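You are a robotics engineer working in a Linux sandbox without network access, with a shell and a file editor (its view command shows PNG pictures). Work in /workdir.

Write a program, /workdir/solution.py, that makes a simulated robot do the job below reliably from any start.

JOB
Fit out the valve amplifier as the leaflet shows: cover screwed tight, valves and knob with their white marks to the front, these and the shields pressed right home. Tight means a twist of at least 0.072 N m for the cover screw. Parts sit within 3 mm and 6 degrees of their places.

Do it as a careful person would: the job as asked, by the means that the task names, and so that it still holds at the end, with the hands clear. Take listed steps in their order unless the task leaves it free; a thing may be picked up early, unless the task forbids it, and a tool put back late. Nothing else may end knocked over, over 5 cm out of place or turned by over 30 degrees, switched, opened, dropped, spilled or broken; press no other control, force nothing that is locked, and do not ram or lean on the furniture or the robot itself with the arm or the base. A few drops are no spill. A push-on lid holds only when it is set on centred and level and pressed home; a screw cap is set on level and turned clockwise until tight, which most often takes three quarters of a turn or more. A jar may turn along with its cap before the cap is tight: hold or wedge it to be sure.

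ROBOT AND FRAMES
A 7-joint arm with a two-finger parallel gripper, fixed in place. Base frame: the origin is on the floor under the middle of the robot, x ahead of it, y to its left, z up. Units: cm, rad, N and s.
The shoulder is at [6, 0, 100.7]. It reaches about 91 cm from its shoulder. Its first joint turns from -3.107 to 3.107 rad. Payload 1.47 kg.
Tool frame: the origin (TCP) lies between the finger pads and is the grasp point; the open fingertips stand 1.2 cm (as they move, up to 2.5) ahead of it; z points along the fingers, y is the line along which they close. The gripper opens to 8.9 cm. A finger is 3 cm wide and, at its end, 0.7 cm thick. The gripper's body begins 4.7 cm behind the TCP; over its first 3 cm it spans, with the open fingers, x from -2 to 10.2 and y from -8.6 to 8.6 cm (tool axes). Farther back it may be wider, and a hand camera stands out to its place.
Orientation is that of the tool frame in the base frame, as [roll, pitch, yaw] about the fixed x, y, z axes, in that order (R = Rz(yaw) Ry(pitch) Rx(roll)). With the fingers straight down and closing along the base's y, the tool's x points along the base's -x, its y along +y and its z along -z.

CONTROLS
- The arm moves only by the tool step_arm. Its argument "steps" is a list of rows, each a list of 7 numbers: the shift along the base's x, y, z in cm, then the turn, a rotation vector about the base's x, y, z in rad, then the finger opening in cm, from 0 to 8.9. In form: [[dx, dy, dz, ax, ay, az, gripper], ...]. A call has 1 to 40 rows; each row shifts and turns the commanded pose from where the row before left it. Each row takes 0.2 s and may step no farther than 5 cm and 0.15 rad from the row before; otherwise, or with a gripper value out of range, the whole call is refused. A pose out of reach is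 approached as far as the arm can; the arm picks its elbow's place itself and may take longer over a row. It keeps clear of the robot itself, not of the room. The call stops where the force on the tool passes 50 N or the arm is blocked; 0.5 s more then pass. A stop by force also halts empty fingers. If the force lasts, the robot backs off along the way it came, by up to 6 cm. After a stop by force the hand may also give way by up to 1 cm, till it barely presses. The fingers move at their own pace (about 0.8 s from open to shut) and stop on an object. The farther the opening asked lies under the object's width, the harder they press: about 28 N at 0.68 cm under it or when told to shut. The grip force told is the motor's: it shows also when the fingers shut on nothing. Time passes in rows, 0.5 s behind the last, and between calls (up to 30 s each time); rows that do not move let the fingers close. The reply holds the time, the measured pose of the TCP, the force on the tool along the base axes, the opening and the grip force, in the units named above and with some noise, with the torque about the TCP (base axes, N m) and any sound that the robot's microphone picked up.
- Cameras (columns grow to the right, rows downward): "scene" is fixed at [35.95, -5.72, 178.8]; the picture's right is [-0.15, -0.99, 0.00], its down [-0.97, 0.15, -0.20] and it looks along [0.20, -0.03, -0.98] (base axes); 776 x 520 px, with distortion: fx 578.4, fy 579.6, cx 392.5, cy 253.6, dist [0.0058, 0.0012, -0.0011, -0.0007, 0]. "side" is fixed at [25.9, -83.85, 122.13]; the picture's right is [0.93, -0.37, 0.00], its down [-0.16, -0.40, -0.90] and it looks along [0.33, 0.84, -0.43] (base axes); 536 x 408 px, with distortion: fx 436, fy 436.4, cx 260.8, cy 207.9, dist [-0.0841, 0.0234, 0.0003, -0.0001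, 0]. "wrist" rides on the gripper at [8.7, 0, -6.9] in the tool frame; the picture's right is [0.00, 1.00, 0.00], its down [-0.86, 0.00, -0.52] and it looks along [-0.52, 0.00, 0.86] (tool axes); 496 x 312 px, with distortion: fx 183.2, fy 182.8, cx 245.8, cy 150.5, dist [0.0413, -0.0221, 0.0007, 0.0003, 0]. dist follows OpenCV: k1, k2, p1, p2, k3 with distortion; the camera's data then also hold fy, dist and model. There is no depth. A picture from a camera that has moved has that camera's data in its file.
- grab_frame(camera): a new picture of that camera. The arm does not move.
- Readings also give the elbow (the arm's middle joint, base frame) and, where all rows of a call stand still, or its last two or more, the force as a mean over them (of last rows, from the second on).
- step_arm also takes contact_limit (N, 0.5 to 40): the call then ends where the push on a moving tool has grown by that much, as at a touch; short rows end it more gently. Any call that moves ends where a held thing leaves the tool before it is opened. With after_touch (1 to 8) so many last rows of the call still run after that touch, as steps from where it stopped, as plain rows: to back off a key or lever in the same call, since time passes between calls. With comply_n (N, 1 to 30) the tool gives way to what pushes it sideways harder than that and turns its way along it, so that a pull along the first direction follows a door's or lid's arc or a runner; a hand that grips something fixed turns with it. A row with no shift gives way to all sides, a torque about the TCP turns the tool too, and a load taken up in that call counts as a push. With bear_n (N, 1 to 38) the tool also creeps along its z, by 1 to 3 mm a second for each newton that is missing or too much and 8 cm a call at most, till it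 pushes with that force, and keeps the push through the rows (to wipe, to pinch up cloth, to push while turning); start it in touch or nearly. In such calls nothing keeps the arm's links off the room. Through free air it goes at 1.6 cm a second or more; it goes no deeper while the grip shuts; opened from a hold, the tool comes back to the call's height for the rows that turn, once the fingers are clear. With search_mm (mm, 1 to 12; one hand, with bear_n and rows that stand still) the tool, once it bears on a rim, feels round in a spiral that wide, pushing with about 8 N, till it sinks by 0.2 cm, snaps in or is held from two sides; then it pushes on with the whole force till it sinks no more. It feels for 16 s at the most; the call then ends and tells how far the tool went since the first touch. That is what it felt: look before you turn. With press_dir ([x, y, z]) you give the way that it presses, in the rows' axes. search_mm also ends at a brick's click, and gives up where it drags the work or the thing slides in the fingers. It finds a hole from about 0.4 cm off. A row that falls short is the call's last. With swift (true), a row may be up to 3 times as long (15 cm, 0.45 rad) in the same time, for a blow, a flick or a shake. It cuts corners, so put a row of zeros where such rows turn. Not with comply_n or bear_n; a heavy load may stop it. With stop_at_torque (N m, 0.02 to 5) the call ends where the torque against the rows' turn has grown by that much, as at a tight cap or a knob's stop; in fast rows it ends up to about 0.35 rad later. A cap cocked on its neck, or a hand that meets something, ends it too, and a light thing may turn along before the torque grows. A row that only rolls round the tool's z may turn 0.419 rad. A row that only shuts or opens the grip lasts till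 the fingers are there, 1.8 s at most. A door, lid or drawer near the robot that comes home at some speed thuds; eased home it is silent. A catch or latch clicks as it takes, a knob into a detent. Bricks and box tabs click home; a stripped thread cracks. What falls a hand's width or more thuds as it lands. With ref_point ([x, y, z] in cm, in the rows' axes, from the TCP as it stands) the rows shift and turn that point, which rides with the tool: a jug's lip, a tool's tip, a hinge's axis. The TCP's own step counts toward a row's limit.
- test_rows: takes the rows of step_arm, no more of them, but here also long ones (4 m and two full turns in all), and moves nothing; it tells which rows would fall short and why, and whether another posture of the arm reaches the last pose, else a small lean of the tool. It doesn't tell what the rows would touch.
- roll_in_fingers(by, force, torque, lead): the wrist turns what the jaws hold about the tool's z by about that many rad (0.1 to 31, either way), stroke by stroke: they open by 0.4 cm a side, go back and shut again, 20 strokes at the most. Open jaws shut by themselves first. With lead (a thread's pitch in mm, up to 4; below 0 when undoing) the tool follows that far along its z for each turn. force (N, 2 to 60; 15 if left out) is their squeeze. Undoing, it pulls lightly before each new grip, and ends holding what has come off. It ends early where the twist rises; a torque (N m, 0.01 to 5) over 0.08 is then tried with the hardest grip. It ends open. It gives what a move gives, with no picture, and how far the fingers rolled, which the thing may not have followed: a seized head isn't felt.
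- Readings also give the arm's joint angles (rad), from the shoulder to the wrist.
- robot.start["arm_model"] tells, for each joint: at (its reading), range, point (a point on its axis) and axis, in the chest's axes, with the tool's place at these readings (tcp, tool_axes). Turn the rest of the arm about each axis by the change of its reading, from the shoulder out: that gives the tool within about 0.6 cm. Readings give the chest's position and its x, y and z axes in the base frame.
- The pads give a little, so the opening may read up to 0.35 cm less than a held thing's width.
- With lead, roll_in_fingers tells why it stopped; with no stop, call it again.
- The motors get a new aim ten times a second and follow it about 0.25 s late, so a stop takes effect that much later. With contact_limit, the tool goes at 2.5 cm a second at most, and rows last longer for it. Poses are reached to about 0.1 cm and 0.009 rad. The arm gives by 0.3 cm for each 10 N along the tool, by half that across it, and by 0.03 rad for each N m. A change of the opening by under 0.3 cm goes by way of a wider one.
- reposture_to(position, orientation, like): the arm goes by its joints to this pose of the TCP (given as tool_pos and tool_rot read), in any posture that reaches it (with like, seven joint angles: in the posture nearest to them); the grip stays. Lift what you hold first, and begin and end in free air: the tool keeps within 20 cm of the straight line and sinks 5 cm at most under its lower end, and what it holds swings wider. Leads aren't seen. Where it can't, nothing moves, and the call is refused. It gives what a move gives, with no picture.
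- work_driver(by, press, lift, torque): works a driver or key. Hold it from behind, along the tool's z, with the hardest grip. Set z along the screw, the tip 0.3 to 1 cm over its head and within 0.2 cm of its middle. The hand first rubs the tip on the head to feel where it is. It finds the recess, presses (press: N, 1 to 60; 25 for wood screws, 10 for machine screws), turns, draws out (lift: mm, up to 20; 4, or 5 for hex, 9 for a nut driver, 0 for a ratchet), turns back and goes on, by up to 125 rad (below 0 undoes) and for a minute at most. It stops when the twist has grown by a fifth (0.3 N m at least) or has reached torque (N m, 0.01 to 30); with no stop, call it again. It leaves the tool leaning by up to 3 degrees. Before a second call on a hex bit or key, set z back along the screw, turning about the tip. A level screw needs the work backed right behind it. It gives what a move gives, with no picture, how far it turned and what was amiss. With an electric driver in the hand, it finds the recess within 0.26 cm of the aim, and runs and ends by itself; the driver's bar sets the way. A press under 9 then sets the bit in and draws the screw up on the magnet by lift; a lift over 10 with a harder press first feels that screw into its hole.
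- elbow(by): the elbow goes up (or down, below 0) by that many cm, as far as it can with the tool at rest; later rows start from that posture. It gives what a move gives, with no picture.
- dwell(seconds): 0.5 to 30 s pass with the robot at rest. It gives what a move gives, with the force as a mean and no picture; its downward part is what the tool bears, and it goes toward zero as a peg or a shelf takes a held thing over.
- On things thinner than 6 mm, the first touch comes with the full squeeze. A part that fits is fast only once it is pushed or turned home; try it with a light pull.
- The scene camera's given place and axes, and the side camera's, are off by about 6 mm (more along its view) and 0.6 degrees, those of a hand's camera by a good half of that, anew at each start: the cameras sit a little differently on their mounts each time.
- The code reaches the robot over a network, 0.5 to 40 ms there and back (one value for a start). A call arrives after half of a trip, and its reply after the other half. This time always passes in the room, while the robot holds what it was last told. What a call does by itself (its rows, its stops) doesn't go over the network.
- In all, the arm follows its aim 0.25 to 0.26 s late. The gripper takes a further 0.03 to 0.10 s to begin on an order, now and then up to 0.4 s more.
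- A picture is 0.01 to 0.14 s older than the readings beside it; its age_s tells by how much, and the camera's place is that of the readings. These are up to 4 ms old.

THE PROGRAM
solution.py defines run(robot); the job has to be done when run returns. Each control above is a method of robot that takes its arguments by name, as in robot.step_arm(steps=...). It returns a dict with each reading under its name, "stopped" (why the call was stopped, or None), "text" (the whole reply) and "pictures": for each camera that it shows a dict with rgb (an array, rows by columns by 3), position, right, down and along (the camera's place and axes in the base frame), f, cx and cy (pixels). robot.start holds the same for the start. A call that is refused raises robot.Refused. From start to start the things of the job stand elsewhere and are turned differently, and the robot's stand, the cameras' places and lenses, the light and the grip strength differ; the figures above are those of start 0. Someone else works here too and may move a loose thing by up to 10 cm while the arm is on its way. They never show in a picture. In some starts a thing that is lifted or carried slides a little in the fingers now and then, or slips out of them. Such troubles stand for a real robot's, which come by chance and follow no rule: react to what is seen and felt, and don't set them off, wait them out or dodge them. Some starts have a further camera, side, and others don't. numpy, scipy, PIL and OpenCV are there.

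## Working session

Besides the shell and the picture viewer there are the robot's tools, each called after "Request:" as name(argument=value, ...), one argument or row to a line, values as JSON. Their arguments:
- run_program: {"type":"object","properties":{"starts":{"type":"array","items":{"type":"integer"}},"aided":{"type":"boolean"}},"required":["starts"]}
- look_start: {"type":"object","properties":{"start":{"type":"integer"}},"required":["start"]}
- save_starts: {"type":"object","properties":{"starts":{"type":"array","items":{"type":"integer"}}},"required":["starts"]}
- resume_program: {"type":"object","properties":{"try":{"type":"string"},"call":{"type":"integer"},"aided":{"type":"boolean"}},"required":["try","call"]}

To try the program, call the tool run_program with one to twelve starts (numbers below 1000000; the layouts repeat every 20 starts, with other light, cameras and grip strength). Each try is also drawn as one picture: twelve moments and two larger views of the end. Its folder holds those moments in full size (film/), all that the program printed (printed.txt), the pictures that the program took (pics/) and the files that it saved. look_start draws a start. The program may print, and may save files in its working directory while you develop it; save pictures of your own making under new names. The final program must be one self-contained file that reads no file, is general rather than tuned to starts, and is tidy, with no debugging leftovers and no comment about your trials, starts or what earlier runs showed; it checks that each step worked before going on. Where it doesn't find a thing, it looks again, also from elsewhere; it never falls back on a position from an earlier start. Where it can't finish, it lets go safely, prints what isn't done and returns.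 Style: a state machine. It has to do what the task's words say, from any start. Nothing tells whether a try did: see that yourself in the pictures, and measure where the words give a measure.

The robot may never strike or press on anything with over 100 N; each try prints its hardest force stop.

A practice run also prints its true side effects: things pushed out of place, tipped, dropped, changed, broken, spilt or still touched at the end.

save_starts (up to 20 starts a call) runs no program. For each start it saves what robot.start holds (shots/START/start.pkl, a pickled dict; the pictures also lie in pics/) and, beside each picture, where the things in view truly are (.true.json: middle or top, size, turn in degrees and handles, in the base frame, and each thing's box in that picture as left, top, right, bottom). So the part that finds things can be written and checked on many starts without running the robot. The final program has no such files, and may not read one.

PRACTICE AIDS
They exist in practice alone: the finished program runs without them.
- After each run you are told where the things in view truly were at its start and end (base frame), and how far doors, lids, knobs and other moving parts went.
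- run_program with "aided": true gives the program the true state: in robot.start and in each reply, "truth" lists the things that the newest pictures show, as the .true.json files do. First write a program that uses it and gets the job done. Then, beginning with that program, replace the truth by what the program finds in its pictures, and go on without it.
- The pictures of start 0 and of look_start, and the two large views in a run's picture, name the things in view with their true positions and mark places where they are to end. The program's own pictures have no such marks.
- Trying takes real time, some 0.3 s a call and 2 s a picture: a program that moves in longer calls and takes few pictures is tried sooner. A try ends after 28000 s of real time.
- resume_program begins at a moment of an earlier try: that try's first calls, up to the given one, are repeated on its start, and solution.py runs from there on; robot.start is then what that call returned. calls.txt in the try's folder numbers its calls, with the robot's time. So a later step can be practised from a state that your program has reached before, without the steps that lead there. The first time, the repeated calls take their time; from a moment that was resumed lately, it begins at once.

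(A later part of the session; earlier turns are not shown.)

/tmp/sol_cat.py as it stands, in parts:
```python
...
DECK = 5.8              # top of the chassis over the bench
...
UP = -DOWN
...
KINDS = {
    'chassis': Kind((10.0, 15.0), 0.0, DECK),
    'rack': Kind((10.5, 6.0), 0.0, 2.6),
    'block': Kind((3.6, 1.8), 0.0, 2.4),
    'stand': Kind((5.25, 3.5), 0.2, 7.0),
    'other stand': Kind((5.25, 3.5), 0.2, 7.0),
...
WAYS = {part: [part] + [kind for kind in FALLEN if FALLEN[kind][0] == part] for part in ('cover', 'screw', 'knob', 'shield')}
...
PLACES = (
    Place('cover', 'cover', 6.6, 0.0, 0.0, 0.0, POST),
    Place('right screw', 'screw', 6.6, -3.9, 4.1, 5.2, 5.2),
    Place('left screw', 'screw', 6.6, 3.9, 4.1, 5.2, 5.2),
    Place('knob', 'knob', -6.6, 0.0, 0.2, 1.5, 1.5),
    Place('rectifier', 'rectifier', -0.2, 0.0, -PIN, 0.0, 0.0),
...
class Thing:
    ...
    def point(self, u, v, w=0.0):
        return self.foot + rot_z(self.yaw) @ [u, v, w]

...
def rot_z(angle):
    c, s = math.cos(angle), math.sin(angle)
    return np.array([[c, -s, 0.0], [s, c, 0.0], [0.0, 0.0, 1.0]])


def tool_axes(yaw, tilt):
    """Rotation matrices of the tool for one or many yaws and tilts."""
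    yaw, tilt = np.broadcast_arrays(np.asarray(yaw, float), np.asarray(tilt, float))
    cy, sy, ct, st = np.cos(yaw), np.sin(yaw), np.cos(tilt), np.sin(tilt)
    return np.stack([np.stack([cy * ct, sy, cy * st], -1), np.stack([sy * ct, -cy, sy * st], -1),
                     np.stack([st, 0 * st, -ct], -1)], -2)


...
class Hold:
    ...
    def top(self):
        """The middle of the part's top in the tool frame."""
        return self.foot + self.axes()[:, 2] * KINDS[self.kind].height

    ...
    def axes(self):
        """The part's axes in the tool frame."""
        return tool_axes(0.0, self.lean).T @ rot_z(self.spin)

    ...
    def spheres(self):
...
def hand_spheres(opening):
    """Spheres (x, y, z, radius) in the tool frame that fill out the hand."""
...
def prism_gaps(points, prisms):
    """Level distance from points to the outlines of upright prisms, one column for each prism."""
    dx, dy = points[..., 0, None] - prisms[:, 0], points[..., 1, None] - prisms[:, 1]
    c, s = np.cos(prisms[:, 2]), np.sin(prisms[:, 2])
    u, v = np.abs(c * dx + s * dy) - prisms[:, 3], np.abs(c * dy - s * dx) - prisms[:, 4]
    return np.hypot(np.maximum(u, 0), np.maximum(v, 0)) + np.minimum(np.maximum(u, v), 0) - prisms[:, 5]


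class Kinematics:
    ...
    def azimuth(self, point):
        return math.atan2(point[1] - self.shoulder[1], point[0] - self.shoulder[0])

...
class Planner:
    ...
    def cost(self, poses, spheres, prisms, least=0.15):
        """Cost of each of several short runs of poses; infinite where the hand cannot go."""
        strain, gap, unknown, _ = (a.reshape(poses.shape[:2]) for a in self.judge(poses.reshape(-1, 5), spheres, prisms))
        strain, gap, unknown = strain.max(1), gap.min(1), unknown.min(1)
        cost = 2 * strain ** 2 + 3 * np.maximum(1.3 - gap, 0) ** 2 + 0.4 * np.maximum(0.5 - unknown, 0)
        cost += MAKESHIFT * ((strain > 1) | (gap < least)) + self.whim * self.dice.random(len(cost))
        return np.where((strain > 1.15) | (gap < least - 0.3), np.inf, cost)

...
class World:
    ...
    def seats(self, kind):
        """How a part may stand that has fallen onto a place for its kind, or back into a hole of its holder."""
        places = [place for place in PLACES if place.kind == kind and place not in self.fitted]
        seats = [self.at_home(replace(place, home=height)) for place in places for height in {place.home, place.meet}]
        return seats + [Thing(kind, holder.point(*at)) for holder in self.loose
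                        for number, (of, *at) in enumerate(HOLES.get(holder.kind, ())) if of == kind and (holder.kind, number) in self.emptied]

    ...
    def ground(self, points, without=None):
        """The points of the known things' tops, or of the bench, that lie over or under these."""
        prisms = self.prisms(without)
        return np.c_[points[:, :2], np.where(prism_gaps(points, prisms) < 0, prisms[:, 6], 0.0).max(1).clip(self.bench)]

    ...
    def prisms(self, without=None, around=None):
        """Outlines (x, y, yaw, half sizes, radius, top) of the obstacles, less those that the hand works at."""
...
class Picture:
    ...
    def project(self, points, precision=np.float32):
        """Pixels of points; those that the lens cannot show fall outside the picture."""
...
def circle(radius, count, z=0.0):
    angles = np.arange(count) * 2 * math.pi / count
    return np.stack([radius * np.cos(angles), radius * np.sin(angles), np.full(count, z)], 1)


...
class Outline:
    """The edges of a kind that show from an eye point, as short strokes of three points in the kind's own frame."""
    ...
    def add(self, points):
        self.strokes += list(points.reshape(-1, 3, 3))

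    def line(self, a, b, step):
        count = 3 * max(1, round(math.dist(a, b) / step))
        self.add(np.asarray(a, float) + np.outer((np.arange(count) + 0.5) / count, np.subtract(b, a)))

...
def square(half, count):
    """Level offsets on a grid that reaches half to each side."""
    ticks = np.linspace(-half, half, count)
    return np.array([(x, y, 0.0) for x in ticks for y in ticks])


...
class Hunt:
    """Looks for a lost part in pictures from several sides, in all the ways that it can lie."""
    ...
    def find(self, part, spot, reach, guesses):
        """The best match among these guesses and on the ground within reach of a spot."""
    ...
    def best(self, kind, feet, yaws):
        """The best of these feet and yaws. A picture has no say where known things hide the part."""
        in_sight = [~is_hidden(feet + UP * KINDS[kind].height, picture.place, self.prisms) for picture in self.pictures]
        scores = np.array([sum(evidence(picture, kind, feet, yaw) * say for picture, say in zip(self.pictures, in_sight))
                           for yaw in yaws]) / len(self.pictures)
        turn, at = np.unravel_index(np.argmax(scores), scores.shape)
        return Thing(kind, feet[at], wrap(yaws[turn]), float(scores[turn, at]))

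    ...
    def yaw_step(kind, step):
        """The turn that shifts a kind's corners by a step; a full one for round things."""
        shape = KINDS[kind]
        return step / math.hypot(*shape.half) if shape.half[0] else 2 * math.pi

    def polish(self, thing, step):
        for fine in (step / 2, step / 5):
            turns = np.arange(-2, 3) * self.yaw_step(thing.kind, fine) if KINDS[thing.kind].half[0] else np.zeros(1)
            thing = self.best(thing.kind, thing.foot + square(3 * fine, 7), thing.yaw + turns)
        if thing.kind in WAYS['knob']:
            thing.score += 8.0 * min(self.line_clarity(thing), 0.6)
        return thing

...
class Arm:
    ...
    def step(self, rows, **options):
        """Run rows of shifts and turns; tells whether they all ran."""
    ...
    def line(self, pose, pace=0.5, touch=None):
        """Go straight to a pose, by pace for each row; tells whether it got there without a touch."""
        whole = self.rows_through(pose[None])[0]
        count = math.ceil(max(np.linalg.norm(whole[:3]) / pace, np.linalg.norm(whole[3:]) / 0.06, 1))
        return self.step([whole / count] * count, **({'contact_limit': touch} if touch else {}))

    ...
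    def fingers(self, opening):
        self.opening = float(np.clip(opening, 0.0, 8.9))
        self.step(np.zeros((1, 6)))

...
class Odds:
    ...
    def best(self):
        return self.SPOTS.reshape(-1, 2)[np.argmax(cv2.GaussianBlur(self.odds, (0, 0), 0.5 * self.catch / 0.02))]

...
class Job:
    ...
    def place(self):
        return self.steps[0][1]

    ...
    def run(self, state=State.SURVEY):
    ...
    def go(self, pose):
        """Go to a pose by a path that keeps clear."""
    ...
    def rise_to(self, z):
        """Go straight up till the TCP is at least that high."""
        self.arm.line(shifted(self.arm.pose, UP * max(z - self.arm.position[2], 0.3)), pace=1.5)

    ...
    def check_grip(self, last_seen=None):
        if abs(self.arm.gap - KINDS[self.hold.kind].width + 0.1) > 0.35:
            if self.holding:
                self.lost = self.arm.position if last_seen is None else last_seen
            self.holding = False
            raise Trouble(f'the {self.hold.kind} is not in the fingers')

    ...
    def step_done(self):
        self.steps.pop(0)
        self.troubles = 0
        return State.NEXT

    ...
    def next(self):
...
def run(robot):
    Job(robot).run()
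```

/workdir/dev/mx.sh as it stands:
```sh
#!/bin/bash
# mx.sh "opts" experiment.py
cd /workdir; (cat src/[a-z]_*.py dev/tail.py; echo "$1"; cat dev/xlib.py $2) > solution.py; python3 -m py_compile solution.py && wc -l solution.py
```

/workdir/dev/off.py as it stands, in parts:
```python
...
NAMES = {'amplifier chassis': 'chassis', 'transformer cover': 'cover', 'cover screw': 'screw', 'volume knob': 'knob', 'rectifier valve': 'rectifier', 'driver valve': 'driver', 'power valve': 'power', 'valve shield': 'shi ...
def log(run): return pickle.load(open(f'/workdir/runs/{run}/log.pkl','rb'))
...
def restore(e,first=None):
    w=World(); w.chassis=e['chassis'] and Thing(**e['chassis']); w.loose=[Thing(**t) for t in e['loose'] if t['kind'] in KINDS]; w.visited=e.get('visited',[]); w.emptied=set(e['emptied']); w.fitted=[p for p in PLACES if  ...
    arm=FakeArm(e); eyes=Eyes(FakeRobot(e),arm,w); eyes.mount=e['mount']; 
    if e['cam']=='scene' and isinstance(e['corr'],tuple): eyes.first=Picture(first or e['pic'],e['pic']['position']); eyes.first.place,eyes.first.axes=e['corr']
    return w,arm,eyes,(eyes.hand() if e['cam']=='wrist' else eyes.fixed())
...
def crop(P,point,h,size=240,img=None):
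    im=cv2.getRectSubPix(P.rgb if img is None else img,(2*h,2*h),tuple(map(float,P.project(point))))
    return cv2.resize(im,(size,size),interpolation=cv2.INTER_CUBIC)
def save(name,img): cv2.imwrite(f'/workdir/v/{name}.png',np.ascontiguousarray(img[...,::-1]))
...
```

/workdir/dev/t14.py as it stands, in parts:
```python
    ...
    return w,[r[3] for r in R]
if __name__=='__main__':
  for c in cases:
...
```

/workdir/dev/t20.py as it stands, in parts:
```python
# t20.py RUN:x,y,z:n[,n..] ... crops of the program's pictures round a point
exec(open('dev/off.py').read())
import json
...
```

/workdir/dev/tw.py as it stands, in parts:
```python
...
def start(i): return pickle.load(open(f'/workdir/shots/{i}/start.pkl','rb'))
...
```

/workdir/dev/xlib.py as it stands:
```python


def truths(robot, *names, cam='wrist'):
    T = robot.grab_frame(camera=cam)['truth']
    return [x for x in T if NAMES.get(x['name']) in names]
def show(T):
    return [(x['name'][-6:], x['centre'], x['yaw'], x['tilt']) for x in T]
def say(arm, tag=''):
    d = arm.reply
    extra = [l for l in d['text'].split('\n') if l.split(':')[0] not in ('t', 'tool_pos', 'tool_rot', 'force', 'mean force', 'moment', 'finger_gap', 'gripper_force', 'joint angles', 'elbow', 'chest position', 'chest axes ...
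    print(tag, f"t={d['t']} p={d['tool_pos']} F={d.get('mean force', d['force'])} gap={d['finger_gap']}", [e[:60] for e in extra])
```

View /workdir/v/crops.png

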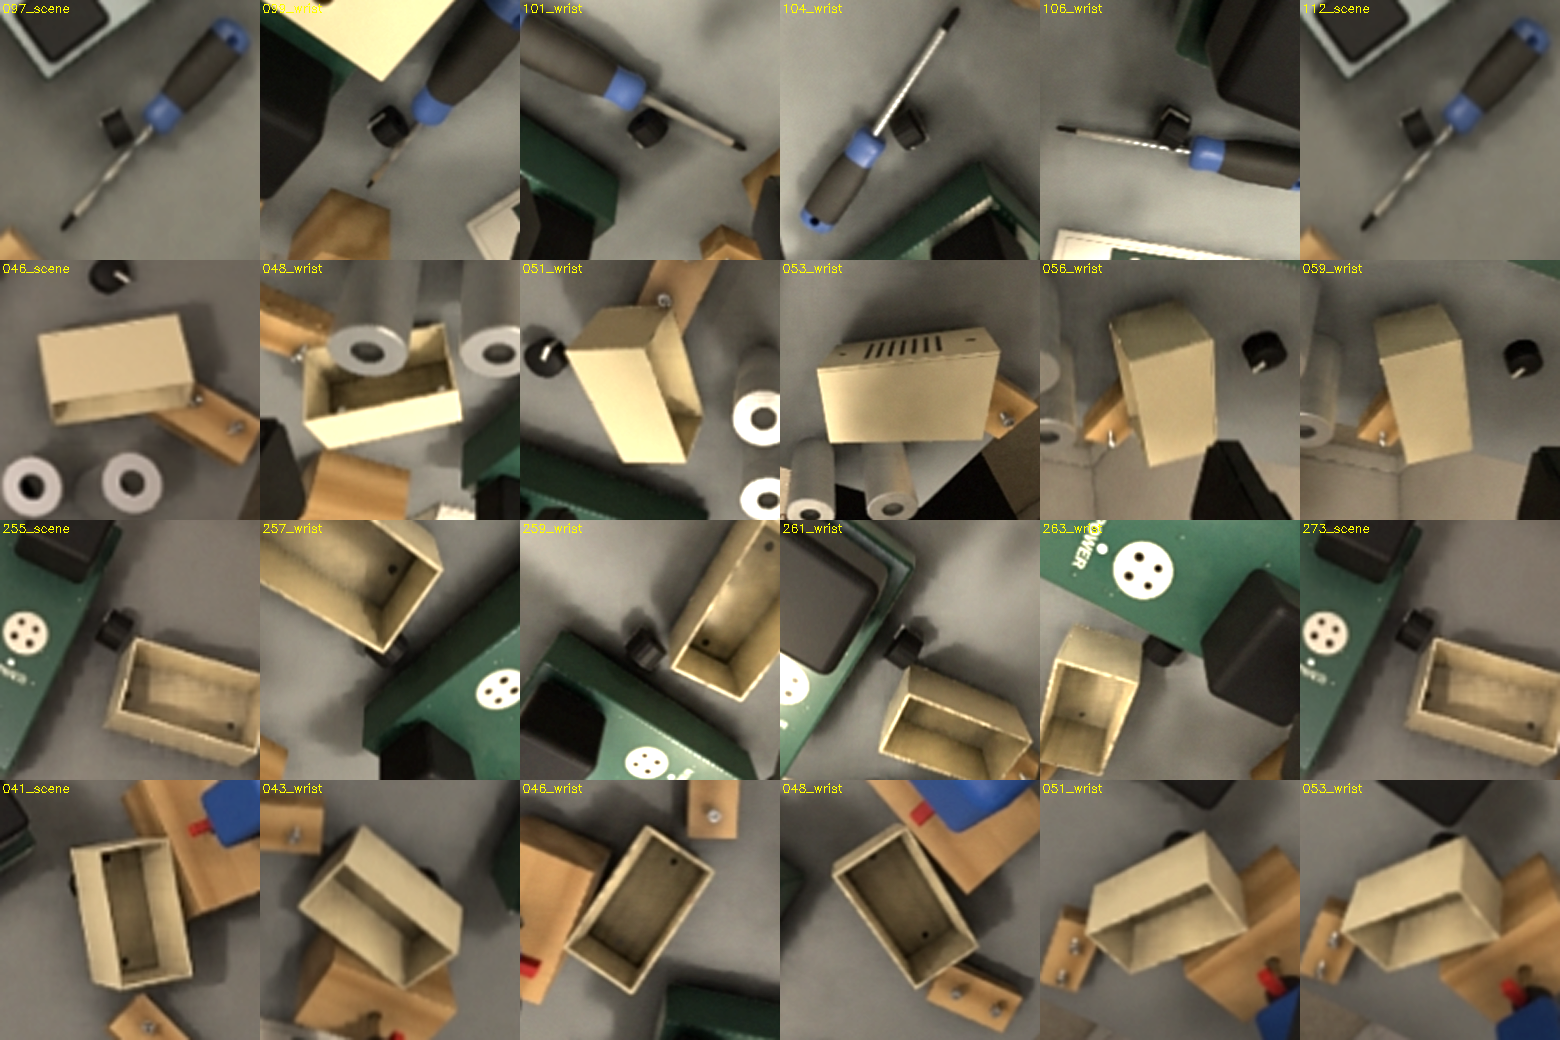

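```bash
cd /workdir; cat > dev/x14.py <<'E'
# lay each part down on free ground on purpose and let the job recover
def experiment(spy, job):
    arm = job.arm; rng = np.random.default_rng(int(abs(spy.start['pictures']['scene']['position'][0] * 1000)))
    done, carry, give_up = set(), job.carry, job.give_up
    def dropping():
        kind = job.place.kind
        if job.place not in done and kind in DROP:
            done.add(job.place); spy.state = 'drop'; shut = arm.opening
            sp = np.r_[hand_spheres(arm.gap), job.hold.spheres()]; w = job.world
            spots = [w.ground(np.array(w.visited[:1]))[0]] + [w.chassis.point(-3, v, DECK) for v in (-3.5, 3.5)] * (kind != 'cover' and rng.random() < 0.4)
            spot = spots[-1 - int(rng.integers(2)) * (len(spots) > 1)]
            side = kind == 'cover' and rng.random() < 0.6
            tilt = 0.0 if side else job.hold.lean + math.radians({'cover': 72, 'knob': 66, 'shield': 55, 'screw': 50}[kind])
            poses = []
            for yaw in np.arange(-2.4, 2.5, 0.2):
                A = tool_axes(job.kin.azimuth(spot) + yaw, tilt); low = (sp[:, :3] @ A[2] - sp[:, 3]).min()
                mid = A @ (job.hold.foot + job.hold.top()) / 2
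                poses.append([np.r_[spot - mid * [1, 1, 0] + UP * (0.8 - low + 2.0 * side), job.kin.azimuth(spot) + yaw, tilt]])
            c = job.planner.cost(np.array(poses), sp, w.prisms()) + 3 * rng.random(len(poses))
            job.go(poses[np.argmin(c)][0]); back = arm.pose
            if side:
                lever = arm.axes @ (job.hold.foot + job.hold.top()) / 2; best = None
                for sgn in (1, -1):
                    R = Rotation.from_rotvec(arm.axes[:, 0] * sgn * 1.0); cs = arm.position + lever + R.apply(sp[:, :3] @ arm.axes.T - lever)
                    pr = w.prisms(); a, b = prism_gaps(cs, pr), cs[:, 2, None] - pr[:, 6]
                    g = (np.maximum(a, b).min(1) - sp[:, 3]).min(); best = max(best or (g, sgn), (g, sgn))
                arm.step([np.r_[0, 0, 0, arm.axes[:, 0] * best[1] * 0.1]] * 9, ref_point=lever.tolist(), contact_limit=5.0)
            arm.fingers(KINDS[kind].width + 2.5); job.holding = False
            job.rise_to(w.bench + 22); p = back; p[:3] = arm.position; p[4] = 0.3; arm.line(p, pace=2)
            arm.fingers(shut); job.holding = True; job.check_grip(spot)
        return carry()
    def skip():
        print('SKIPPED', job.place.name)
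        if job.holding: return give_up()
        job.lost = None; job.astray = False; job.rise_to(job.world.bench + 22); return job.step_done()
    job.carry, job.give_up = dropping, skip
    job.TRIES = 6
    job.run()
E
dev/mx.sh "ONLY=('cover','knob','shield'); DROP=ONLY; PEEK=True" dev/x14.py
```

```text
2374 solution.py
```

Request:
run_program(
  starts=[171,173,175,178],
  aided=true,
)

```text
start 171: the program ran to its end; ended at 485 s after 264 calls; force stops 0; side effects: none; picture: runs/044_start171/film.png
truly, at the start (base frame, cm): amplifier chassis middle [60.4, 1.2, 78.5], turned 90.0 degrees; transformer cover middle [58.5, -21.6, 75.6], turned -95.0 degrees; volume knob middle [67.0, -18.3, 73.9], turned 5.0 degrees; rectifier valve middle [75.2, 22.9, 79.5], turned -137.0 degrees; driver valve middle [62.3, 28.3, 78.6], turned 163.0 degrees; driver valve middle [67.3, 21.7, 78.6], turned -122.0 degrees; power valve middle [70.2, 29.5, 80.4], turned 148.0 degrees; power valve middle [78.1, 30.6, 80.4], turned -157.0 degrees; valve shield middle [49.0, -19.3, 77.1], turned 163.0 degrees; valve shield middle [48.8, -28.3, 77.1], turned 168.0 degrees; woofer screw middle [57.3, 43.1, 75.6], turned 180.0 degrees; valve rack middle [70.7, 25.9, 74.3], turned -82.0 degrees; electric cross screwdriver middle [67.7, 48.5, 88.9], turned -90.0 degrees; cross screwdriver middle [50.0, 46.0, 74.5], turned -90.0 degrees; woofer screw middle [57.3, 46.7, 75.6], turned 180.0 degrees; way bar (green end pushed in: it drives in; red: o middle [67.2, 48.5, 83.8], slid to 0.5 (shut -0.5, open 0.5)
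truly, at the end (base frame, cm): amplifier chassis middle [60.4, 1.2, 78.5], turned 90.0 degrees; transformer cover middle [58.3, -23.3, 75.6], turned 51.0 degrees; cover screw middle [68.2, -26.0, 75.6], turned 172.0 degrees; volume knob middle [67.0, 1.1, 79.9], turned 91.0 degrees; rectifier valve middle [75.2, 22.9, 79.5], turned -137.0 degrees; driver valve middle [62.3, 28.3, 78.6], turned 163.0 degrees; driver valve middle [67.3, 21.7, 78.6], turned -122.0 degrees; power valve middle [70.2, 29.5, 80.4], turned 148.0 degrees; power valve middle [78.1, 30.6, 80.4], turned -157.0 degrees; valve shield middle [66.4, 8.0, 82.9], turned 14.0 degrees; valve shield middle [57.4, -24.9, 77.3], turned 84.0 degrees
truly, parts that move: way bar (green end pushed in: it drives in; red: o slides from -5 (shut) to 5 (open) mm: 5 at the start, 5 to 5 on the way, 5 at the end; electric cross screwdriver shaft turns from 0 (shut) to 360 (open) degrees: -0 at the start, -0 to -0 on the way, -0 at the end
carry: the cover is not in the fingers
inspect: the lost cover is not found
locate: no cover is found
grasp: the cover on its side is not in the fingers
grasp: the hand touched something on its way to the cover on its side
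SKIPPED cover
carry: the arm was stopped on its way: stopped in row 40: the arm was blocked; the commanded pose is now the measured one
carry: the shield is not in the fingers
inspect: the lost shield is not found
locate: the hand has no room at the shield
grasp: the hand touched something on its way to the shield
locate: the hand has no room at the shield
locate: the hand has no room at the shield
locate: the hand has no room at the shield
locate: the hand has no room at the shield
SKIPPED left shield
The amplifier is fitted out.

start 173: the program ran to its end; ended at 616 s after 339 calls; force stops 0; side effects: none; picture: runs/044_start173/film.png
truly, at the start (base frame, cm): amplifier chassis middle [32.4, -29.6, 78.5], turned -135.0 degrees; transformer cover middle [14.2, -51.5, 75.6], turned -132.0 degrees; cover screw middle [19.4, -57.1, 75.6], turned 143.0 degrees; cover screw middle [17.2, -60.0, 75.6], turned 143.0 degrees; volume knob middle [25.9, -50.6, 73.9], turned -27.0 degrees; rectifier valve middle [49.7, -18.7, 79.5], turned 170.0 degrees; driver valve middle [46.2, -5.2, 78.6], turned 110.0 degrees; driver valve middle [44.0, -13.1, 78.6], turned -175.0 degrees; power valve middle [51.9, -10.8, 80.4], turned 95.0 degrees; power valve middle [57.6, -16.4, 80.4], turned 150.0 degrees; valve shield middle [12.8, -36.6, 77.1], turned 139.0 degrees; valve shield middle [6.8, -44.3, 77.1], turned 123.0 degrees; electric cross screwdriver middle [27.0, -64.2, 88.9], turned -130.0 degrees; way bar (green end pushed in: it drives in; red: o middle [26.6, -63.9, 83.8], slid to 0.5 (shut -0.5, open 0.5); cover screw block middle [18.3, -58.5, 74.2], turned -127.0 degrees; electric cross screwdriver shaft middle [27.1, -64.3, 78.5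], turned to -0.0 degrees (shut 0.0, open 360.0)
truly, at the end (base frame, cm): amplifier chassis middle [32.4, -29.6, 78.5], turned -135.0 degrees; transformer cover middle [37.0, -34.3, 81.4], turned 45.0 degrees; volume knob middle [27.7, -24.9, 79.9], turned -133.0 degrees; rectifier valve middle [49.7, -18.7, 79.5], turned 170.0 degrees; driver valve middle [46.2, -5.2, 78.6], turned 110.0 degrees; driver valve middle [44.0, -13.1, 78.6], turned -175.0 degrees; power valve middle [51.9, -10.8, 80.4], turned 95.0 degrees; power valve middle [57.6, -16.4, 80.4], turned 150.0 degrees; valve shield middle [14.2, -51.4, 75.0], turned 24.0 degrees; valve shield middle [23.3, -30.1, 82.9], turned 86.0 degrees
truly, parts that move: way bar (green end pushed in: it drives in; red: o slides from -5 (shut) to 5 (open) mm: 5 at the start, 5 to 5 on the way, 5 at the end; electric cross screwdriver shaft turns from 0 (shut) to 360 (open) degrees: -0 at the start, -0 to -0 on the way, -0 at the end
carry: the cover is not in the fingers
carry: the knob is not in the fingers
approach: the shield no longer stands as it did
carry: the shield is not in the fingers
carry: the shield is not in the fingers
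SKIPPED left shield
The amplifier is fitted out.

start 175: the program ran to its end; ended at 642 s after 345 calls; force stops 0; side effects: none; picture: runs/044_start175/film.png
truly, at the start (base frame, cm): amplifier chassis middle [48.8, -3.0, 78.5], turned -90.0 degrees; transformer cover middle [48.0, -28.6, 75.6], turned -84.0 degrees; cover screw middle [56.7, -34.4, 75.6], turned 161.0 degrees; cover screw middle [55.6, -37.8, 75.6], turned 161.0 degrees; volume knob middle [69.5, -12.2, 73.9], turned -41.0 degrees; rectifier valve middle [55.6, 19.6, 79.5], turned -145.0 degrees; driver valve middle [43.5, 26.7, 78.6], turned 155.0 degrees; driver valve middle [47.6, 19.6, 78.6], turned -130.0 degrees; power valve middle [51.5, 26.8, 80.4], turned 140.0 degrees; power valve middle [59.5, 26.8, 80.4], turned -165.0 degrees; valve shield middle [39.0, -21.7, 77.1], turned 178.0 degrees; valve shield middle [39.3, -31.0, 77.1], turned 157.0 degrees; electric cross screwdriver middle [68.3, -32.4, 88.9], turned -105.0 degrees; way bar (green end pushed in: it drives in; red: o middle [67.8, -32.3, 83.8], slid to 0.5 (shut -0.5, open 0.5)
truly, at the end (base frame, cm): amplifier chassis middle [48.8, -3.0, 78.5], turned -90.0 degrees; transformer cover middle [55.4, -3.0, 81.4], turned -90.0 degrees; cover screw middle [56.7, -34.4, 75.6], turned 161.0 degrees; cover screw middle [55.6, -37.8, 75.6], turned 161.0 degrees; volume knob middle [42.2, -3.0, 79.9], turned -91.0 degrees; rectifier valve middle [55.6, 19.6, 79.5], turned -145.0 degrees; driver valve middle [43.5, 26.7, 78.6], turned 155.0 degrees; driver valve middle [47.6, 19.6, 78.6], turned -130.0 degrees; power valve middle [51.5, 26.8, 80.4], turned 140.0 degrees; power valve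 middle [59.5, 26.8, 80.4], turned -165.0 degrees; valve shield middle [69.3, -12.3, 75.0], turned 79.0 degrees; valve shield middle [42.8, -9.8, 82.9], turned -126.0 degrees
truly, parts that move: way bar (green end pushed in: it drives in; red: o slides from -5 (shut) to 5 (open) mm: 5 at the start, 5 to 5 on the way, 5 at the end; electric cross screwdriver shaft turns from 0 (shut) to 360 (open) degrees: -0 at the start, -0 to -0 on the way, -0 at the end
carry: the cover is not in the fingers
carry: the knob is not in the fingers
carry: the shield is not in the fingers
carry: the shield is not in the fingers
SKIPPED left shield
The amplifier is fitted out.

start 178: the program ran to its end; ended at 162 s after 90 calls; force stops 0; side effects: none; picture: runs/044_start178/film.png
truly, at the start (base frame, cm): amplifier chassis middle [58.8, 2.0, 78.5], turned -90.0 degrees; transformer cover middle [59.3, -22.6, 75.6], turned -84.0 degrees; cover screw middle [69.0, -29.0, 75.6], turned 163.0 degrees; cover screw middle [68.0, -32.5, 75.6], turned 163.0 degrees; volume knob middle [73.2, -14.8, 73.9], turned 55.0 degrees; rectifier valve middle [63.6, 23.0, 79.5], turned -139.0 degrees; driver valve middle [50.9, 28.9, 78.6], turned 161.0 degrees; driver valve middle [55.6, 22.2, 78.6], turned -124.0 degrees; power valve middle [58.9, 29.7, 80.4], turned 146.0 degrees; power valve middle [66.9, 30.5, 80.4], turned -159.0 degrees; valve shield middle [49.8, -20.0, 77.1], turned 168.0 degrees; valve shield middle [59.6, -32.5, 77.1], turned -164.0 degrees
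truly, at the end (base frame, cm): amplifier chassis middle [58.8, 2.0, 78.5], turned -90.0 degrees; transformer cover middle [65.4, 2.0, 81.4], turned 90.0 degrees; cover screw middle [69.0, -29.0, 75.6], turned 163.0 degrees; cover screw middle [68.0, -32.5, 75.6], turned 163.0 degrees; volume knob middle [55.6, -1.9, 80.1], turned -33.0 degrees; rectifier valve middle [63.6, 23.0, 79.5], turned -139.0 degrees; driver valve middle [50.9, 28.9, 78.6], turned 161.0 degrees; driver valve middle [55.6, 22.2, 78.6], turned -124.0 degrees; power valve middle [58.9, 29.7, 80.4], turned 146.0 degrees; power valve middle [66.9, 30.5, 80.4], turned -159.0 degrees; valve shield middle [49.8, -20.0, 77.1], turned 168.0 degrees; valve shield middle [59.6, -32.5, 77.1], turned -164.0 degrees
truly, parts that move: way bar (green end pushed in: it drives in; red: o slides from -5 (shut) to 5 (open) mm: 5 at the start, 5 to 5 on the way, 5 at the end; electric cross screwdriver shaft turns from 0 (shut) to 360 (open) degrees: -0 at the start, -0 to -0 on the way, -0 at the end
carry: there is no clear way
carry: the knob is not in the fingers
tumble: there is no room to set the lying knob down
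tumble: there is no room to set the lying knob down
tumble: there is no room to set the lying knob down
tumble: there is no room to set the lying knob down
tumble: there is no room to set the lying knob down
SKIPPED knob
Not done: fit the knob, fit the right shield, fit the left shield
```

```bash
cd /workdir; for s in 171 173 175 178; do echo == $s; grep -E "INSPECT|^[a-z]|#.* tumble|stopped|RESULT|^#.* turn" runs/044_start$s/trace.txt | grep -v "foot \[" | sed 's/INSPECT spot \[[^]]*\]//; s/stopped in row/row/; s/the force on the tool changed.*/touch/' | cut -c1-170 | head -44; done
```

```text
== 171
carry: the cover is not in the fingers
   7.0 -> cover on end [ 58.16 -23.2   73.  ] yaw -113 s=23.2 err [0.06 0.1  0.  ] tilt 90 yaw -41.0 cpu 4.1
#44 t=97.9 tumble cover
      #46 step_arm {'contact_limit': 3.0} t=109.2 p=[61.12, -19.56, 78.04] F=[-0.1, 0.1, 0.5] gap=5.6 gf=26.2 ['row 15: touch
   3.5 -> cover on its side [ 58.26 -23.2   73.  ] yaw -129 s=19.5 None cpu 1.3
inspect: the lost cover is not found
locate: no cover is found
   7.0 -> cover on its side [ 58.33 -23.18  73.  ] yaw 50 s=20.4 None cpu 4.9
grasp: the cover on its side is not in the fingers
   7.0 -> cover on its side [ 58.3 -23.3  73. ] yaw 48 s=20.9 err [-0.  -0.1  0.2] tilt 180 yaw 50.0 cpu 4.5
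      #92 step_arm {'contact_limit': 4.0} t=199.9 p=[55.16, -26.72, 78.45] F=[0.4, 0.1, 1.2] gap=7.0 gf=0.1 ['row 13: touch
grasp: the hand touched something on its way to the cover on its side
      #104 step_arm {} t=224.7 p=[57.93, -23.27, 83.32] F=[-0.3, 0.0, 0.5] gap=2.72 gf=23.6 ['the forearm leant on something, up to 15 N', 'row 40: the arm was blocked; t
carry: the arm was stopped on its way: row 40: the arm was blocked; the commanded pose is now the measured one
      #106 step_arm {} t=226.8 p=[58.04, -23.29, 85.04] F=[-1.1, -0.3, -0.2] gap=2.72 gf=23.6 ['the forearm leant on something, up to 19 N', 'row 3: the arm was blocked (
   RESULT knob [67.01  1.16 79.  ] s=0.00 err [0.01 0.06 0.  ] yaw -1.4 tilt 0
carry: the shield is not in the fingers
   6.300000000000001 -> lying shield [ 55.87 -23.42  78.6 ] yaw 139 s=2.7 err [-1.43  1.38  3.4 ] tilt 0 yaw 83.0 cpu 1.2
   6.300000000000001 -> lying shield [ 58.97 -22.41  78.6 ] yaw -128 s=5.3 err [1.67 2.39 3.4 ] tilt 0 yaw 83.0 cpu 1.2
   6.300000000000001 -> lying shield [ 66.05 -25.04  73.  ] yaw 163 s=3.7 err [ 8.75 -0.24 -2.2 ] tilt 0 yaw 83.0 cpu 1.2
   14.0 -> upturned shield [ 60.83 -10.19  78.8 ] yaw 0 s=2.8 err [11.83  9.11  5.75] tilt 0 yaw 163.0 cpu 4.0
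inspect: the lost shield is not found
   RESULT shield [66.46  7.96 78.8 ] s=0.00 err [ 0.06 -0.04 -0.05] yaw 0.0 tilt 0
locate: the hand has no room at the shield
      #235 step_arm {'contact_limit': 4.0} t=426.7 p=[57.23, -24.76, 80.72] F=[-1.1, -0.2, -0.8] gap=5.54 gf=0.1 ['row 14: touch
grasp: the hand touched something on its way to the shield
locate: the hand has no room at the shield
locate: the hand has no room at the shield
locate: the hand has no room at the shield
locate: the hand has no room at the shield
== 173
carry: the cover is not in the fingers
   7.0 -> cover [ 16.55 -48.08  73.1 ] yaw 132 s=47.6 err [0.05 0.12 0.1 ] tilt 0 yaw -48.0 cpu 4.3
   RESULT cover [ 37.02 -34.23  78.9 ] s=0.00 err [0.02 0.07 0.1 ] yaw -0.1 tilt 0
carry: the knob is not in the fingers
   4.199999999999999 -> lying knob [ 32.46 -25.32  78.9 ] yaw 29 s=14.3 err [ 0.06 -0.02  0.15] tilt 86 yaw -60.0 cpu 0.8
#92 t=177.7 tumble knob
      #94 step_arm {'contact_limit': 3.0} t=189.4 p=[24.1, -50.88, 75.87] F=[-0.4, 0.5, -0.5] gap=2.75 gf=19.0 ['row 16: touch
   3.5 -> knob [ 26.07 -50.62  73.1 ] yaw 25 s=14.9 err [-0.03  0.08  0.1 ] tilt 0 yaw 115.0 cpu 1.7
   RESULT knob [ 27.71 -24.88  79.1 ] s=0.00 err [0.01 0.02 0.1 ] yaw -2.1 tilt 0
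approach: the shield no longer stands as it did
carry: the shield is not in the fingers
   6.300000000000001 -> lying shield [ 14.23 -51.03  73.1 ] yaw 1 s=11.2 err [ 0.03 -0.03  0.1 ] tilt 90 yaw -89.0 cpu 1.2
#175 t=324.2 tumble right shield
      #177 step_arm {'contact_limit': 3.0} t=334.3 p=[15.71, -48.64, 80.8] F=[0.6, -0.3, 0.4] gap=4.21 gf=20.7 ['row 15: touch
   3.5 -> shield [ 16.55 -47.89  73.1 ] yaw 0 s=18.2 err [-0.05  0.01  0.05] tilt 0 yaw 106.0 cpu 0.7
   RESULT shield [ 23.31 -30.1   78.9 ] s=0.00 err [0.01 0.   0.05] yaw 0.0 tilt 0
carry: the shield is not in the fingers
   6.300000000000001 -> lying shield [ 13.9  -51.79  73.1 ] yaw 177 s=11.6 err [-0.1   0.01  0.1 ] tilt 90 yaw 87.0 cpu 1.2
#253 t=452.5 tumble left shield
      #255 step_arm {'contact_limit': 3.0} t=459.0 p=[14.21, -51.44, 75.94] F=[0.1, -0.9, -0.5] gap=4.18 gf=19.9 ['row 14: touch
   3.5 -> lying shield [ 13.92 -51.78  73.1 ] yaw 128 s=12.9 err [0.02 0.02 0.1 ] tilt 90 yaw 39.0 cpu 0.5
#272 t=487.3 tumble left shield
      #274 step_arm {'contact_limit': 3.0} t=492.8 p=[13.89, -51.86, 75.95] F=[0.2, -1.0, 1.1] gap=4.03 gf=20.1 ['row 15: touch
   3.5 -> lying shield [ 13.83 -51.86  73.1 ] yaw 114 s=13.6 err [-0.07  0.04  0.2 ] tilt 90 yaw 24.0 cpu 0.5
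#291 t=523.4 tumble left shield
      #293 step_arm {'contact_limit': 3.0} t=528.0 p=[14.43, -52.28, 77.34] F=[-0.1, 0.6, -0.3] gap=4.08 gf=18.7 ['row 9: touch
   3.5 -> lying shield [ 14.23 -51.27  73.1 ] yaw 100 s=11.8 err [-0.07  0.03  0.2 ] tilt 90 yaw 9.0 cpu 0.5
#311 t=562.1 tumble left shield
      #313 step_arm {'contact_limit': 3.0} t=567.7 p=[13.87, -51.78, 75.84] F=[0.2, 0.2, 1.1] gap=4.01 gf=20.8 ['row 16: touch
   3.5 -> lying shield [ 13.9  -51.79  73.1 ] yaw 98 s=12.4 err [-0.    0.01  0.2 ] tilt 90 yaw 9.0 cpu 0.5
#331 t=601.0 tumble left shield
      #333 step_arm {'contact_limit': 3.0} t=606.6 p=[14.23, -51.41, 75.92] F=[0.3, 0.5, 0.7] gap=4.04 gf=20.6 ['row 14: touch
== 175
carry: the cover is not in the fingers
   7.0 -> cover on end [ 47.89 -29.13  72.97] yaw 82 s=35.2 err [-0.01 -0.03 -0.03] tilt 90 yaw -178.0 cpu 4.0
#43 t=98.5 tumble cover
      #45 step_arm {'contact_limit': 3.0} t=109.4 p=[47.61, -33.19, 77.96] F=[0.7, 0.4, 0.1] gap=5.61 gf=26.9 ['row 15: touch
   3.5 -> cover [ 47.96 -28.7   72.97] yaw -94 s=46.1 err [ 0.06 -0.   -0.03] tilt 0 yaw -94.0 cpu 1.3
   RESULT cover [55.4  -3.01 78.77] s=0.00 err [-0.   -0.01 -0.03] yaw -0.0 tilt 0
carry: the knob is not in the fingers
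   4.199999999999999 -> knob [ 47.65 -28.78  72.97] yaw -49 s=15.5 err [ 0.05  0.02 -0.03] tilt 0 yaw 41.0 cpu 2.0
   RESULT knob [42.2  -3.   78.97] s=0.00 err [-0.    0.   -0.03] yaw 1.0 tilt 0
carry: the shield is not in the fingers
   6.300000000000001 -> lying shield [ 47.88 -28.73  72.97] yaw 35 s=11.4 err [ 0.08  0.07 -0.03] tilt 90 yaw -55.0 cpu 1.2
#174 t=327.5 tumble right shield
      #176 step_arm {'contact_limit': 3.0} t=337.0 p=[48.03, -30.0, 80.72] F=[0.8, 0.7, 0.7] gap=4.02 gf=27.4 ['row 16: touch
   3.5 -> shield [ 47.81 -28.94  72.97] yaw 0 s=17.9 err [-0.09  0.06 -0.08] tilt 0 yaw 116.0 cpu 0.7
   RESULT shield [42.79 -9.8  78.77] s=0.00 err [-0.01  0.   -0.08] yaw 0.0 tilt 0
carry: the shield is not in the fingers
   6.300000000000001 -> lying shield [46.19  2.57 78.77] yaw -92 s=18.0 err [-0.01  0.07 -0.03] tilt 90 yaw 179.0 cpu 1.2
#258 t=460.4 tumble left shield
      #260 step_arm {'contact_limit': 3.0} t=469.8 p=[68.86, -12.95, 76.14] F=[0.3, 1.6, 0.7] gap=4.15 gf=23.4 ['row 16: touch
   3.5 -> lying shield [ 69.78 -12.63  72.97] yaw -130 s=14.5 err [-0.02 -0.03 -0.03] tilt 90 yaw 139.0 cpu 0.5
#277 t=502.5 tumble left shield
      #279 step_arm {'contact_limit': 3.0} t=510.9 p=[69.35, -11.47, 76.05] F=[0.3, -0.2, 0.6] gap=4.18 gf=24.0 ['row 14: touch
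   3.5 -> lying shield [ 69.28 -12.35  72.97] yaw 109 s=13.8 err [-0.02  0.05 -0.03] tilt 90 yaw 19.0 cpu 0.5
#297 t=543.6 tumble left shield
      #299 step_arm {'contact_limit': 3.0} t=550.8 p=[69.36, -12.26, 75.7] F=[-0.5, -0.7, 0.3] gap=4.02 gf=27.5 ['row 16: touch
   3.5 -> lying shield [ 69.47 -12.24  72.97] yaw 169 s=18.5 err [-0.03  0.06  0.07] tilt 90 yaw 79.0 cpu 0.5
#316 t=583.6 tumble left shield
      #318 step_arm {'contact_limit': 3.0} t=589.3 p=[69.54, -12.26, 75.63] F=[-0.3, 0.4, 0.0] gap=4.04 gf=27.5 ['row 15: touch
   3.5 -> lying shield [ 69.48 -12.23  72.97] yaw 154 s=16.4 err [-0.02  0.07 -0.03] tilt 90 yaw 64.0 cpu 0.5
#336 t=622.5 tumble left shield
      #338 step_arm {'contact_limit': 3.0} t=628.5 p=[69.34, -12.29, 75.65] F=[-0.5, 0.8, -1.0] gap=4.03 gf=27.4 ['row 16: touch
== 178
carry: there is no clear way
   RESULT cover [65.39  2.01 78.81] s=0.00 err [-0.01  0.01  0.01] yaw 0.3 tilt 0
carry: the knob is not in the fingers
   4.199999999999999 -> lying knob [55.6  -1.96 78.81] yaw 56 s=14.2 err [-0.1   0.04  0.06] tilt 86 yaw -30.0 cpu 0.7
#67 t=131.8 tumble knob
tumble: there is no room to set the lying knob down
#70 t=135.8 tumble knob
tumble: there is no room to set the lying knob down
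#73 t=138.7 tumble knob
tumble: there is no room to set the lying knob down
#76 t=141.7 tumble knob
tumble: there is no room to set the lying knob down
#79 t=144.6 tumble knob
tumble: there is no room to set the lying knob down
      #86 step_arm {'contact_limit': 3.0} t=154.2 p=[54.53, -3.55, 81.99] F=[-0.5, 0.2, -0.1] gap=2.74 gf=24.2 ['row 7: touch
```

```bash
cd /workdir; grep -n -B6 -A6 "forearm leant" runs/044_start171/trace.txt | cut -c1-260 | head -30; grep -E "^10[2-7]" runs/044_start171/calls.txt | cut -c1-200; cat > dev/t21.py <<'E'
# t21.py RUN.. : inspections of the logs, hunted again
exec(open('dev/off.py').read())
import time
def centre(t): return t.foot+UP*KINDS[t.kind].height/2
def draw(P,t,im,c,h,size,col):
    own=np.array(Outline(t.kind,(P.place-t.foot)@rot_z(t.yaw)).strokes)[:,1]
    for p in P.project(t.foot+own@rot_z(t.yaw).T): cv2.circle(im,tuple(np.round((p-P.project(c)+h)*size/2/h).astype(int)),1,col,-1)
def inspections(runs,kinds):
    for run in runs:
        groups={}
        for e in log(run)['log']:
            if e['state']=='inspect': groups.setdefault(e['spot'][0],[]).append(e)
        for n,es in groups.items():
            kind=next(p.kind for p in PLACES if p.name==es[0]['step'][1])
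            if kind not in kinds or len(es)<2: continue
            R=[restore(e) for e in es]; _,spot,reach=es[0]['spot']
            T=[x for e in es for x in e['truth'] if NAMES.get(x['name'])==kind]
            x=min(T,key=lambda x:math.dist(x['centre'],spot),default=None)
            yield run,n,kind,R[0][0],[r[3] for r in R],spot,reach,x
if __name__=='__main__':
    rows=[]; runs=[os.path.basename(r) for a in sys.argv[2:] for r in sorted(glob.glob(f'runs/{a}*'))]
    for run,n,kind,w,Ps,spot,reach,x in inspections(runs,sys.argv[1].split(',')):
        H=Hunt(Ps,w); f=H.find(kind,spot,reach,[t for t in w.seats(kind) if math.dist(t.foot[:2],spot[:2])<reach+2])
        alts={}
        for k in WAYS[kind]:
            feet=w.ground(f.foot+square(1.0,9)); g=H.best(k,feet,np.arange(0,math.pi,H.yaw_step(k,0.3)))
            alts[k]=[round(H.polish(replace(g,yaw=g.yaw+fl),0.3).score,1) for fl in (0,math.pi)]
        print(run,n,f.kind,round(f.score,1),x and ((centre(f)-x['centre']).round(1),x['tilt']),list(alts.values()))
        h={'cover':55,'shield':45,'knob':22,'screw':14}[kind]; ims=[]
        for P in Ps:
            im=crop(P,centre(f),h,190); im=np.clip(im*(100/max(np.median(im),40)),0,255).astype(np.uint8); draw(P,f,im,centre(f),h,190,(255,0,0)); ims.append(im)
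        cv2.putText(ims[0],f'{run[-3:]}.{n} {f.kind}',(2,12),0,0.4,(255,255,0)); rows.append(np.hstack(ims+[0*ims[0]]*(4-len(ims))))
    rows=rows[:12]+[0*rows[0]]*(len(rows[:12])%2)
    save('insp',np.vstack([np.hstack(rows[i:i+2]) for i in range(0,len(rows),2)]))
E
python3 dev/t21.py cover 044
```

```text
52-    knob [ 66.89 -18.33  73.  ] s=0.77 err [-0.11 -0.03  0.  ] yaw 0.7 tilt 0
53-   hold [0.   0.   2.85] lean 0.0 spin 30.0
54-#95 t=204.8 approach knob
55-    knob [ 66.95 -18.39  73.  ] s=0.75 err [-0.05 -0.09  0.  ] yaw -1.1 tilt 0
56-#97 t=208.0 grasp knob
57-   hold [-0.05  0.    2.86] lean 0.0 spin 30.0
58:      #104 step_arm {} t=224.7 p=[57.93, -23.27, 83.32] F=[-0.3, 0.0, 0.5] gap=2.72 gf=23.6 ['the forearm leant on something, up to 15 N', 'stopped in row 40: the arm was blocked; the commanded pose is now the measured one']
59-carry: the arm was stopped on its way: stopped in row 40: the arm was blocked; the commanded pose is now the measured one
60-#104 t=224.7 recover knob
61:      #105 step_arm {'contact_limit': 20.0} t=225.8 p=[57.92, -23.13, 83.8] F=[-0.3, -0.4, -0.2] gap=2.72 gf=23.3 ['the forearm leant on something, up to 10 N']
62:      #106 step_arm {} t=226.8 p=[58.04, -23.29, 85.04] F=[-1.1, -0.3, -0.2] gap=2.72 gf=23.6 ['the forearm leant on something, up to 19 N', 'stopped in row 3: the arm was blocked (forearm on something outside); the commanded pose i']
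63-#107 t=226.8 carry knob
64:      #108 step_arm {} t=232.7 p=[66.93, 1.17, 85.03] F=[0.3, -0.5, 0.2] gap=2.72 gf=23.8 ['the forearm leant on something, up to 10 N']
65-   hold [-0.05 -0.    2.81] lean 0.0 spin 29.0
66-   in hand knob [66.89  1.2  82.22] s=0.00 err [0.09 0.   0.02] yaw -1.4 tilt 0
67-   fit chassis [60.43  1.18 73.  ] s=0.69 err [ 0.03 -0.02  0.  ] yaw -0.5 tilt 0
68-#109 t=232.7 press_in knob
69-      #110 foot [0.02 0.08 1.89] line [0.0, -0.5, -0.3] Mz=-0.03 gap=2.72 
70-      #114 foot [-0.06 -0.01  1.81] nudge [0.02, -0.29, 0.1] Mz=0.02 gap=2.72 
102 214.8 s grab_frame
103 215.8 s step_arm
104 224.7 s step_arm
105 225.8 s step_arm
106 226.8 s step_arm
107 226.8 s grab_frame
044_start171 29 cover on end 23.2 (array([0.1, 0.1, 0. ]), 90) [[-6.8, -6.8], [23.4, 23.3], [-1.6, -6.3], [-3.9, -3.9]]
044_start171 49 cover on its side 19.5 None [[14.1, 14.1], [7.0, 1.6], [17.9, 19.7], [18.5, 18.5]]
044_start171 64 cover on its side 20.4 None [[15.1, 15.1], [10.0, 4.2], [20.7, 15.4], [20.3, 20.3]]
044_start171 81 cover on its side 20.9 (array([-0. , -0.1,  0.2]), 180) [[16.5, 16.5], [10.1, 5.1], [21.0, 20.2], [21.1, 21.1]]
044_start173 30 cover 47.6 (array([0. , 0.1, 0.1]), 0) [[47.7, 47.7], [6.5, 1.7], [15.8, 17.0], [26.6, 26.6]]
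044_start175 28 cover on end 35.2 (array([-0., -0., -0.]), 90) [[-2.5, -2.5], [35.7, 26.5], [-0.8, -1.3], [0.1, 0.1]]
044_start175 48 cover 46.1 (array([ 0.1, -0. , -0. ]), 0) [[47.2, 47.2], [4.2, 2.0], [17.8, 19.8], [26.7, 26.7]]
```

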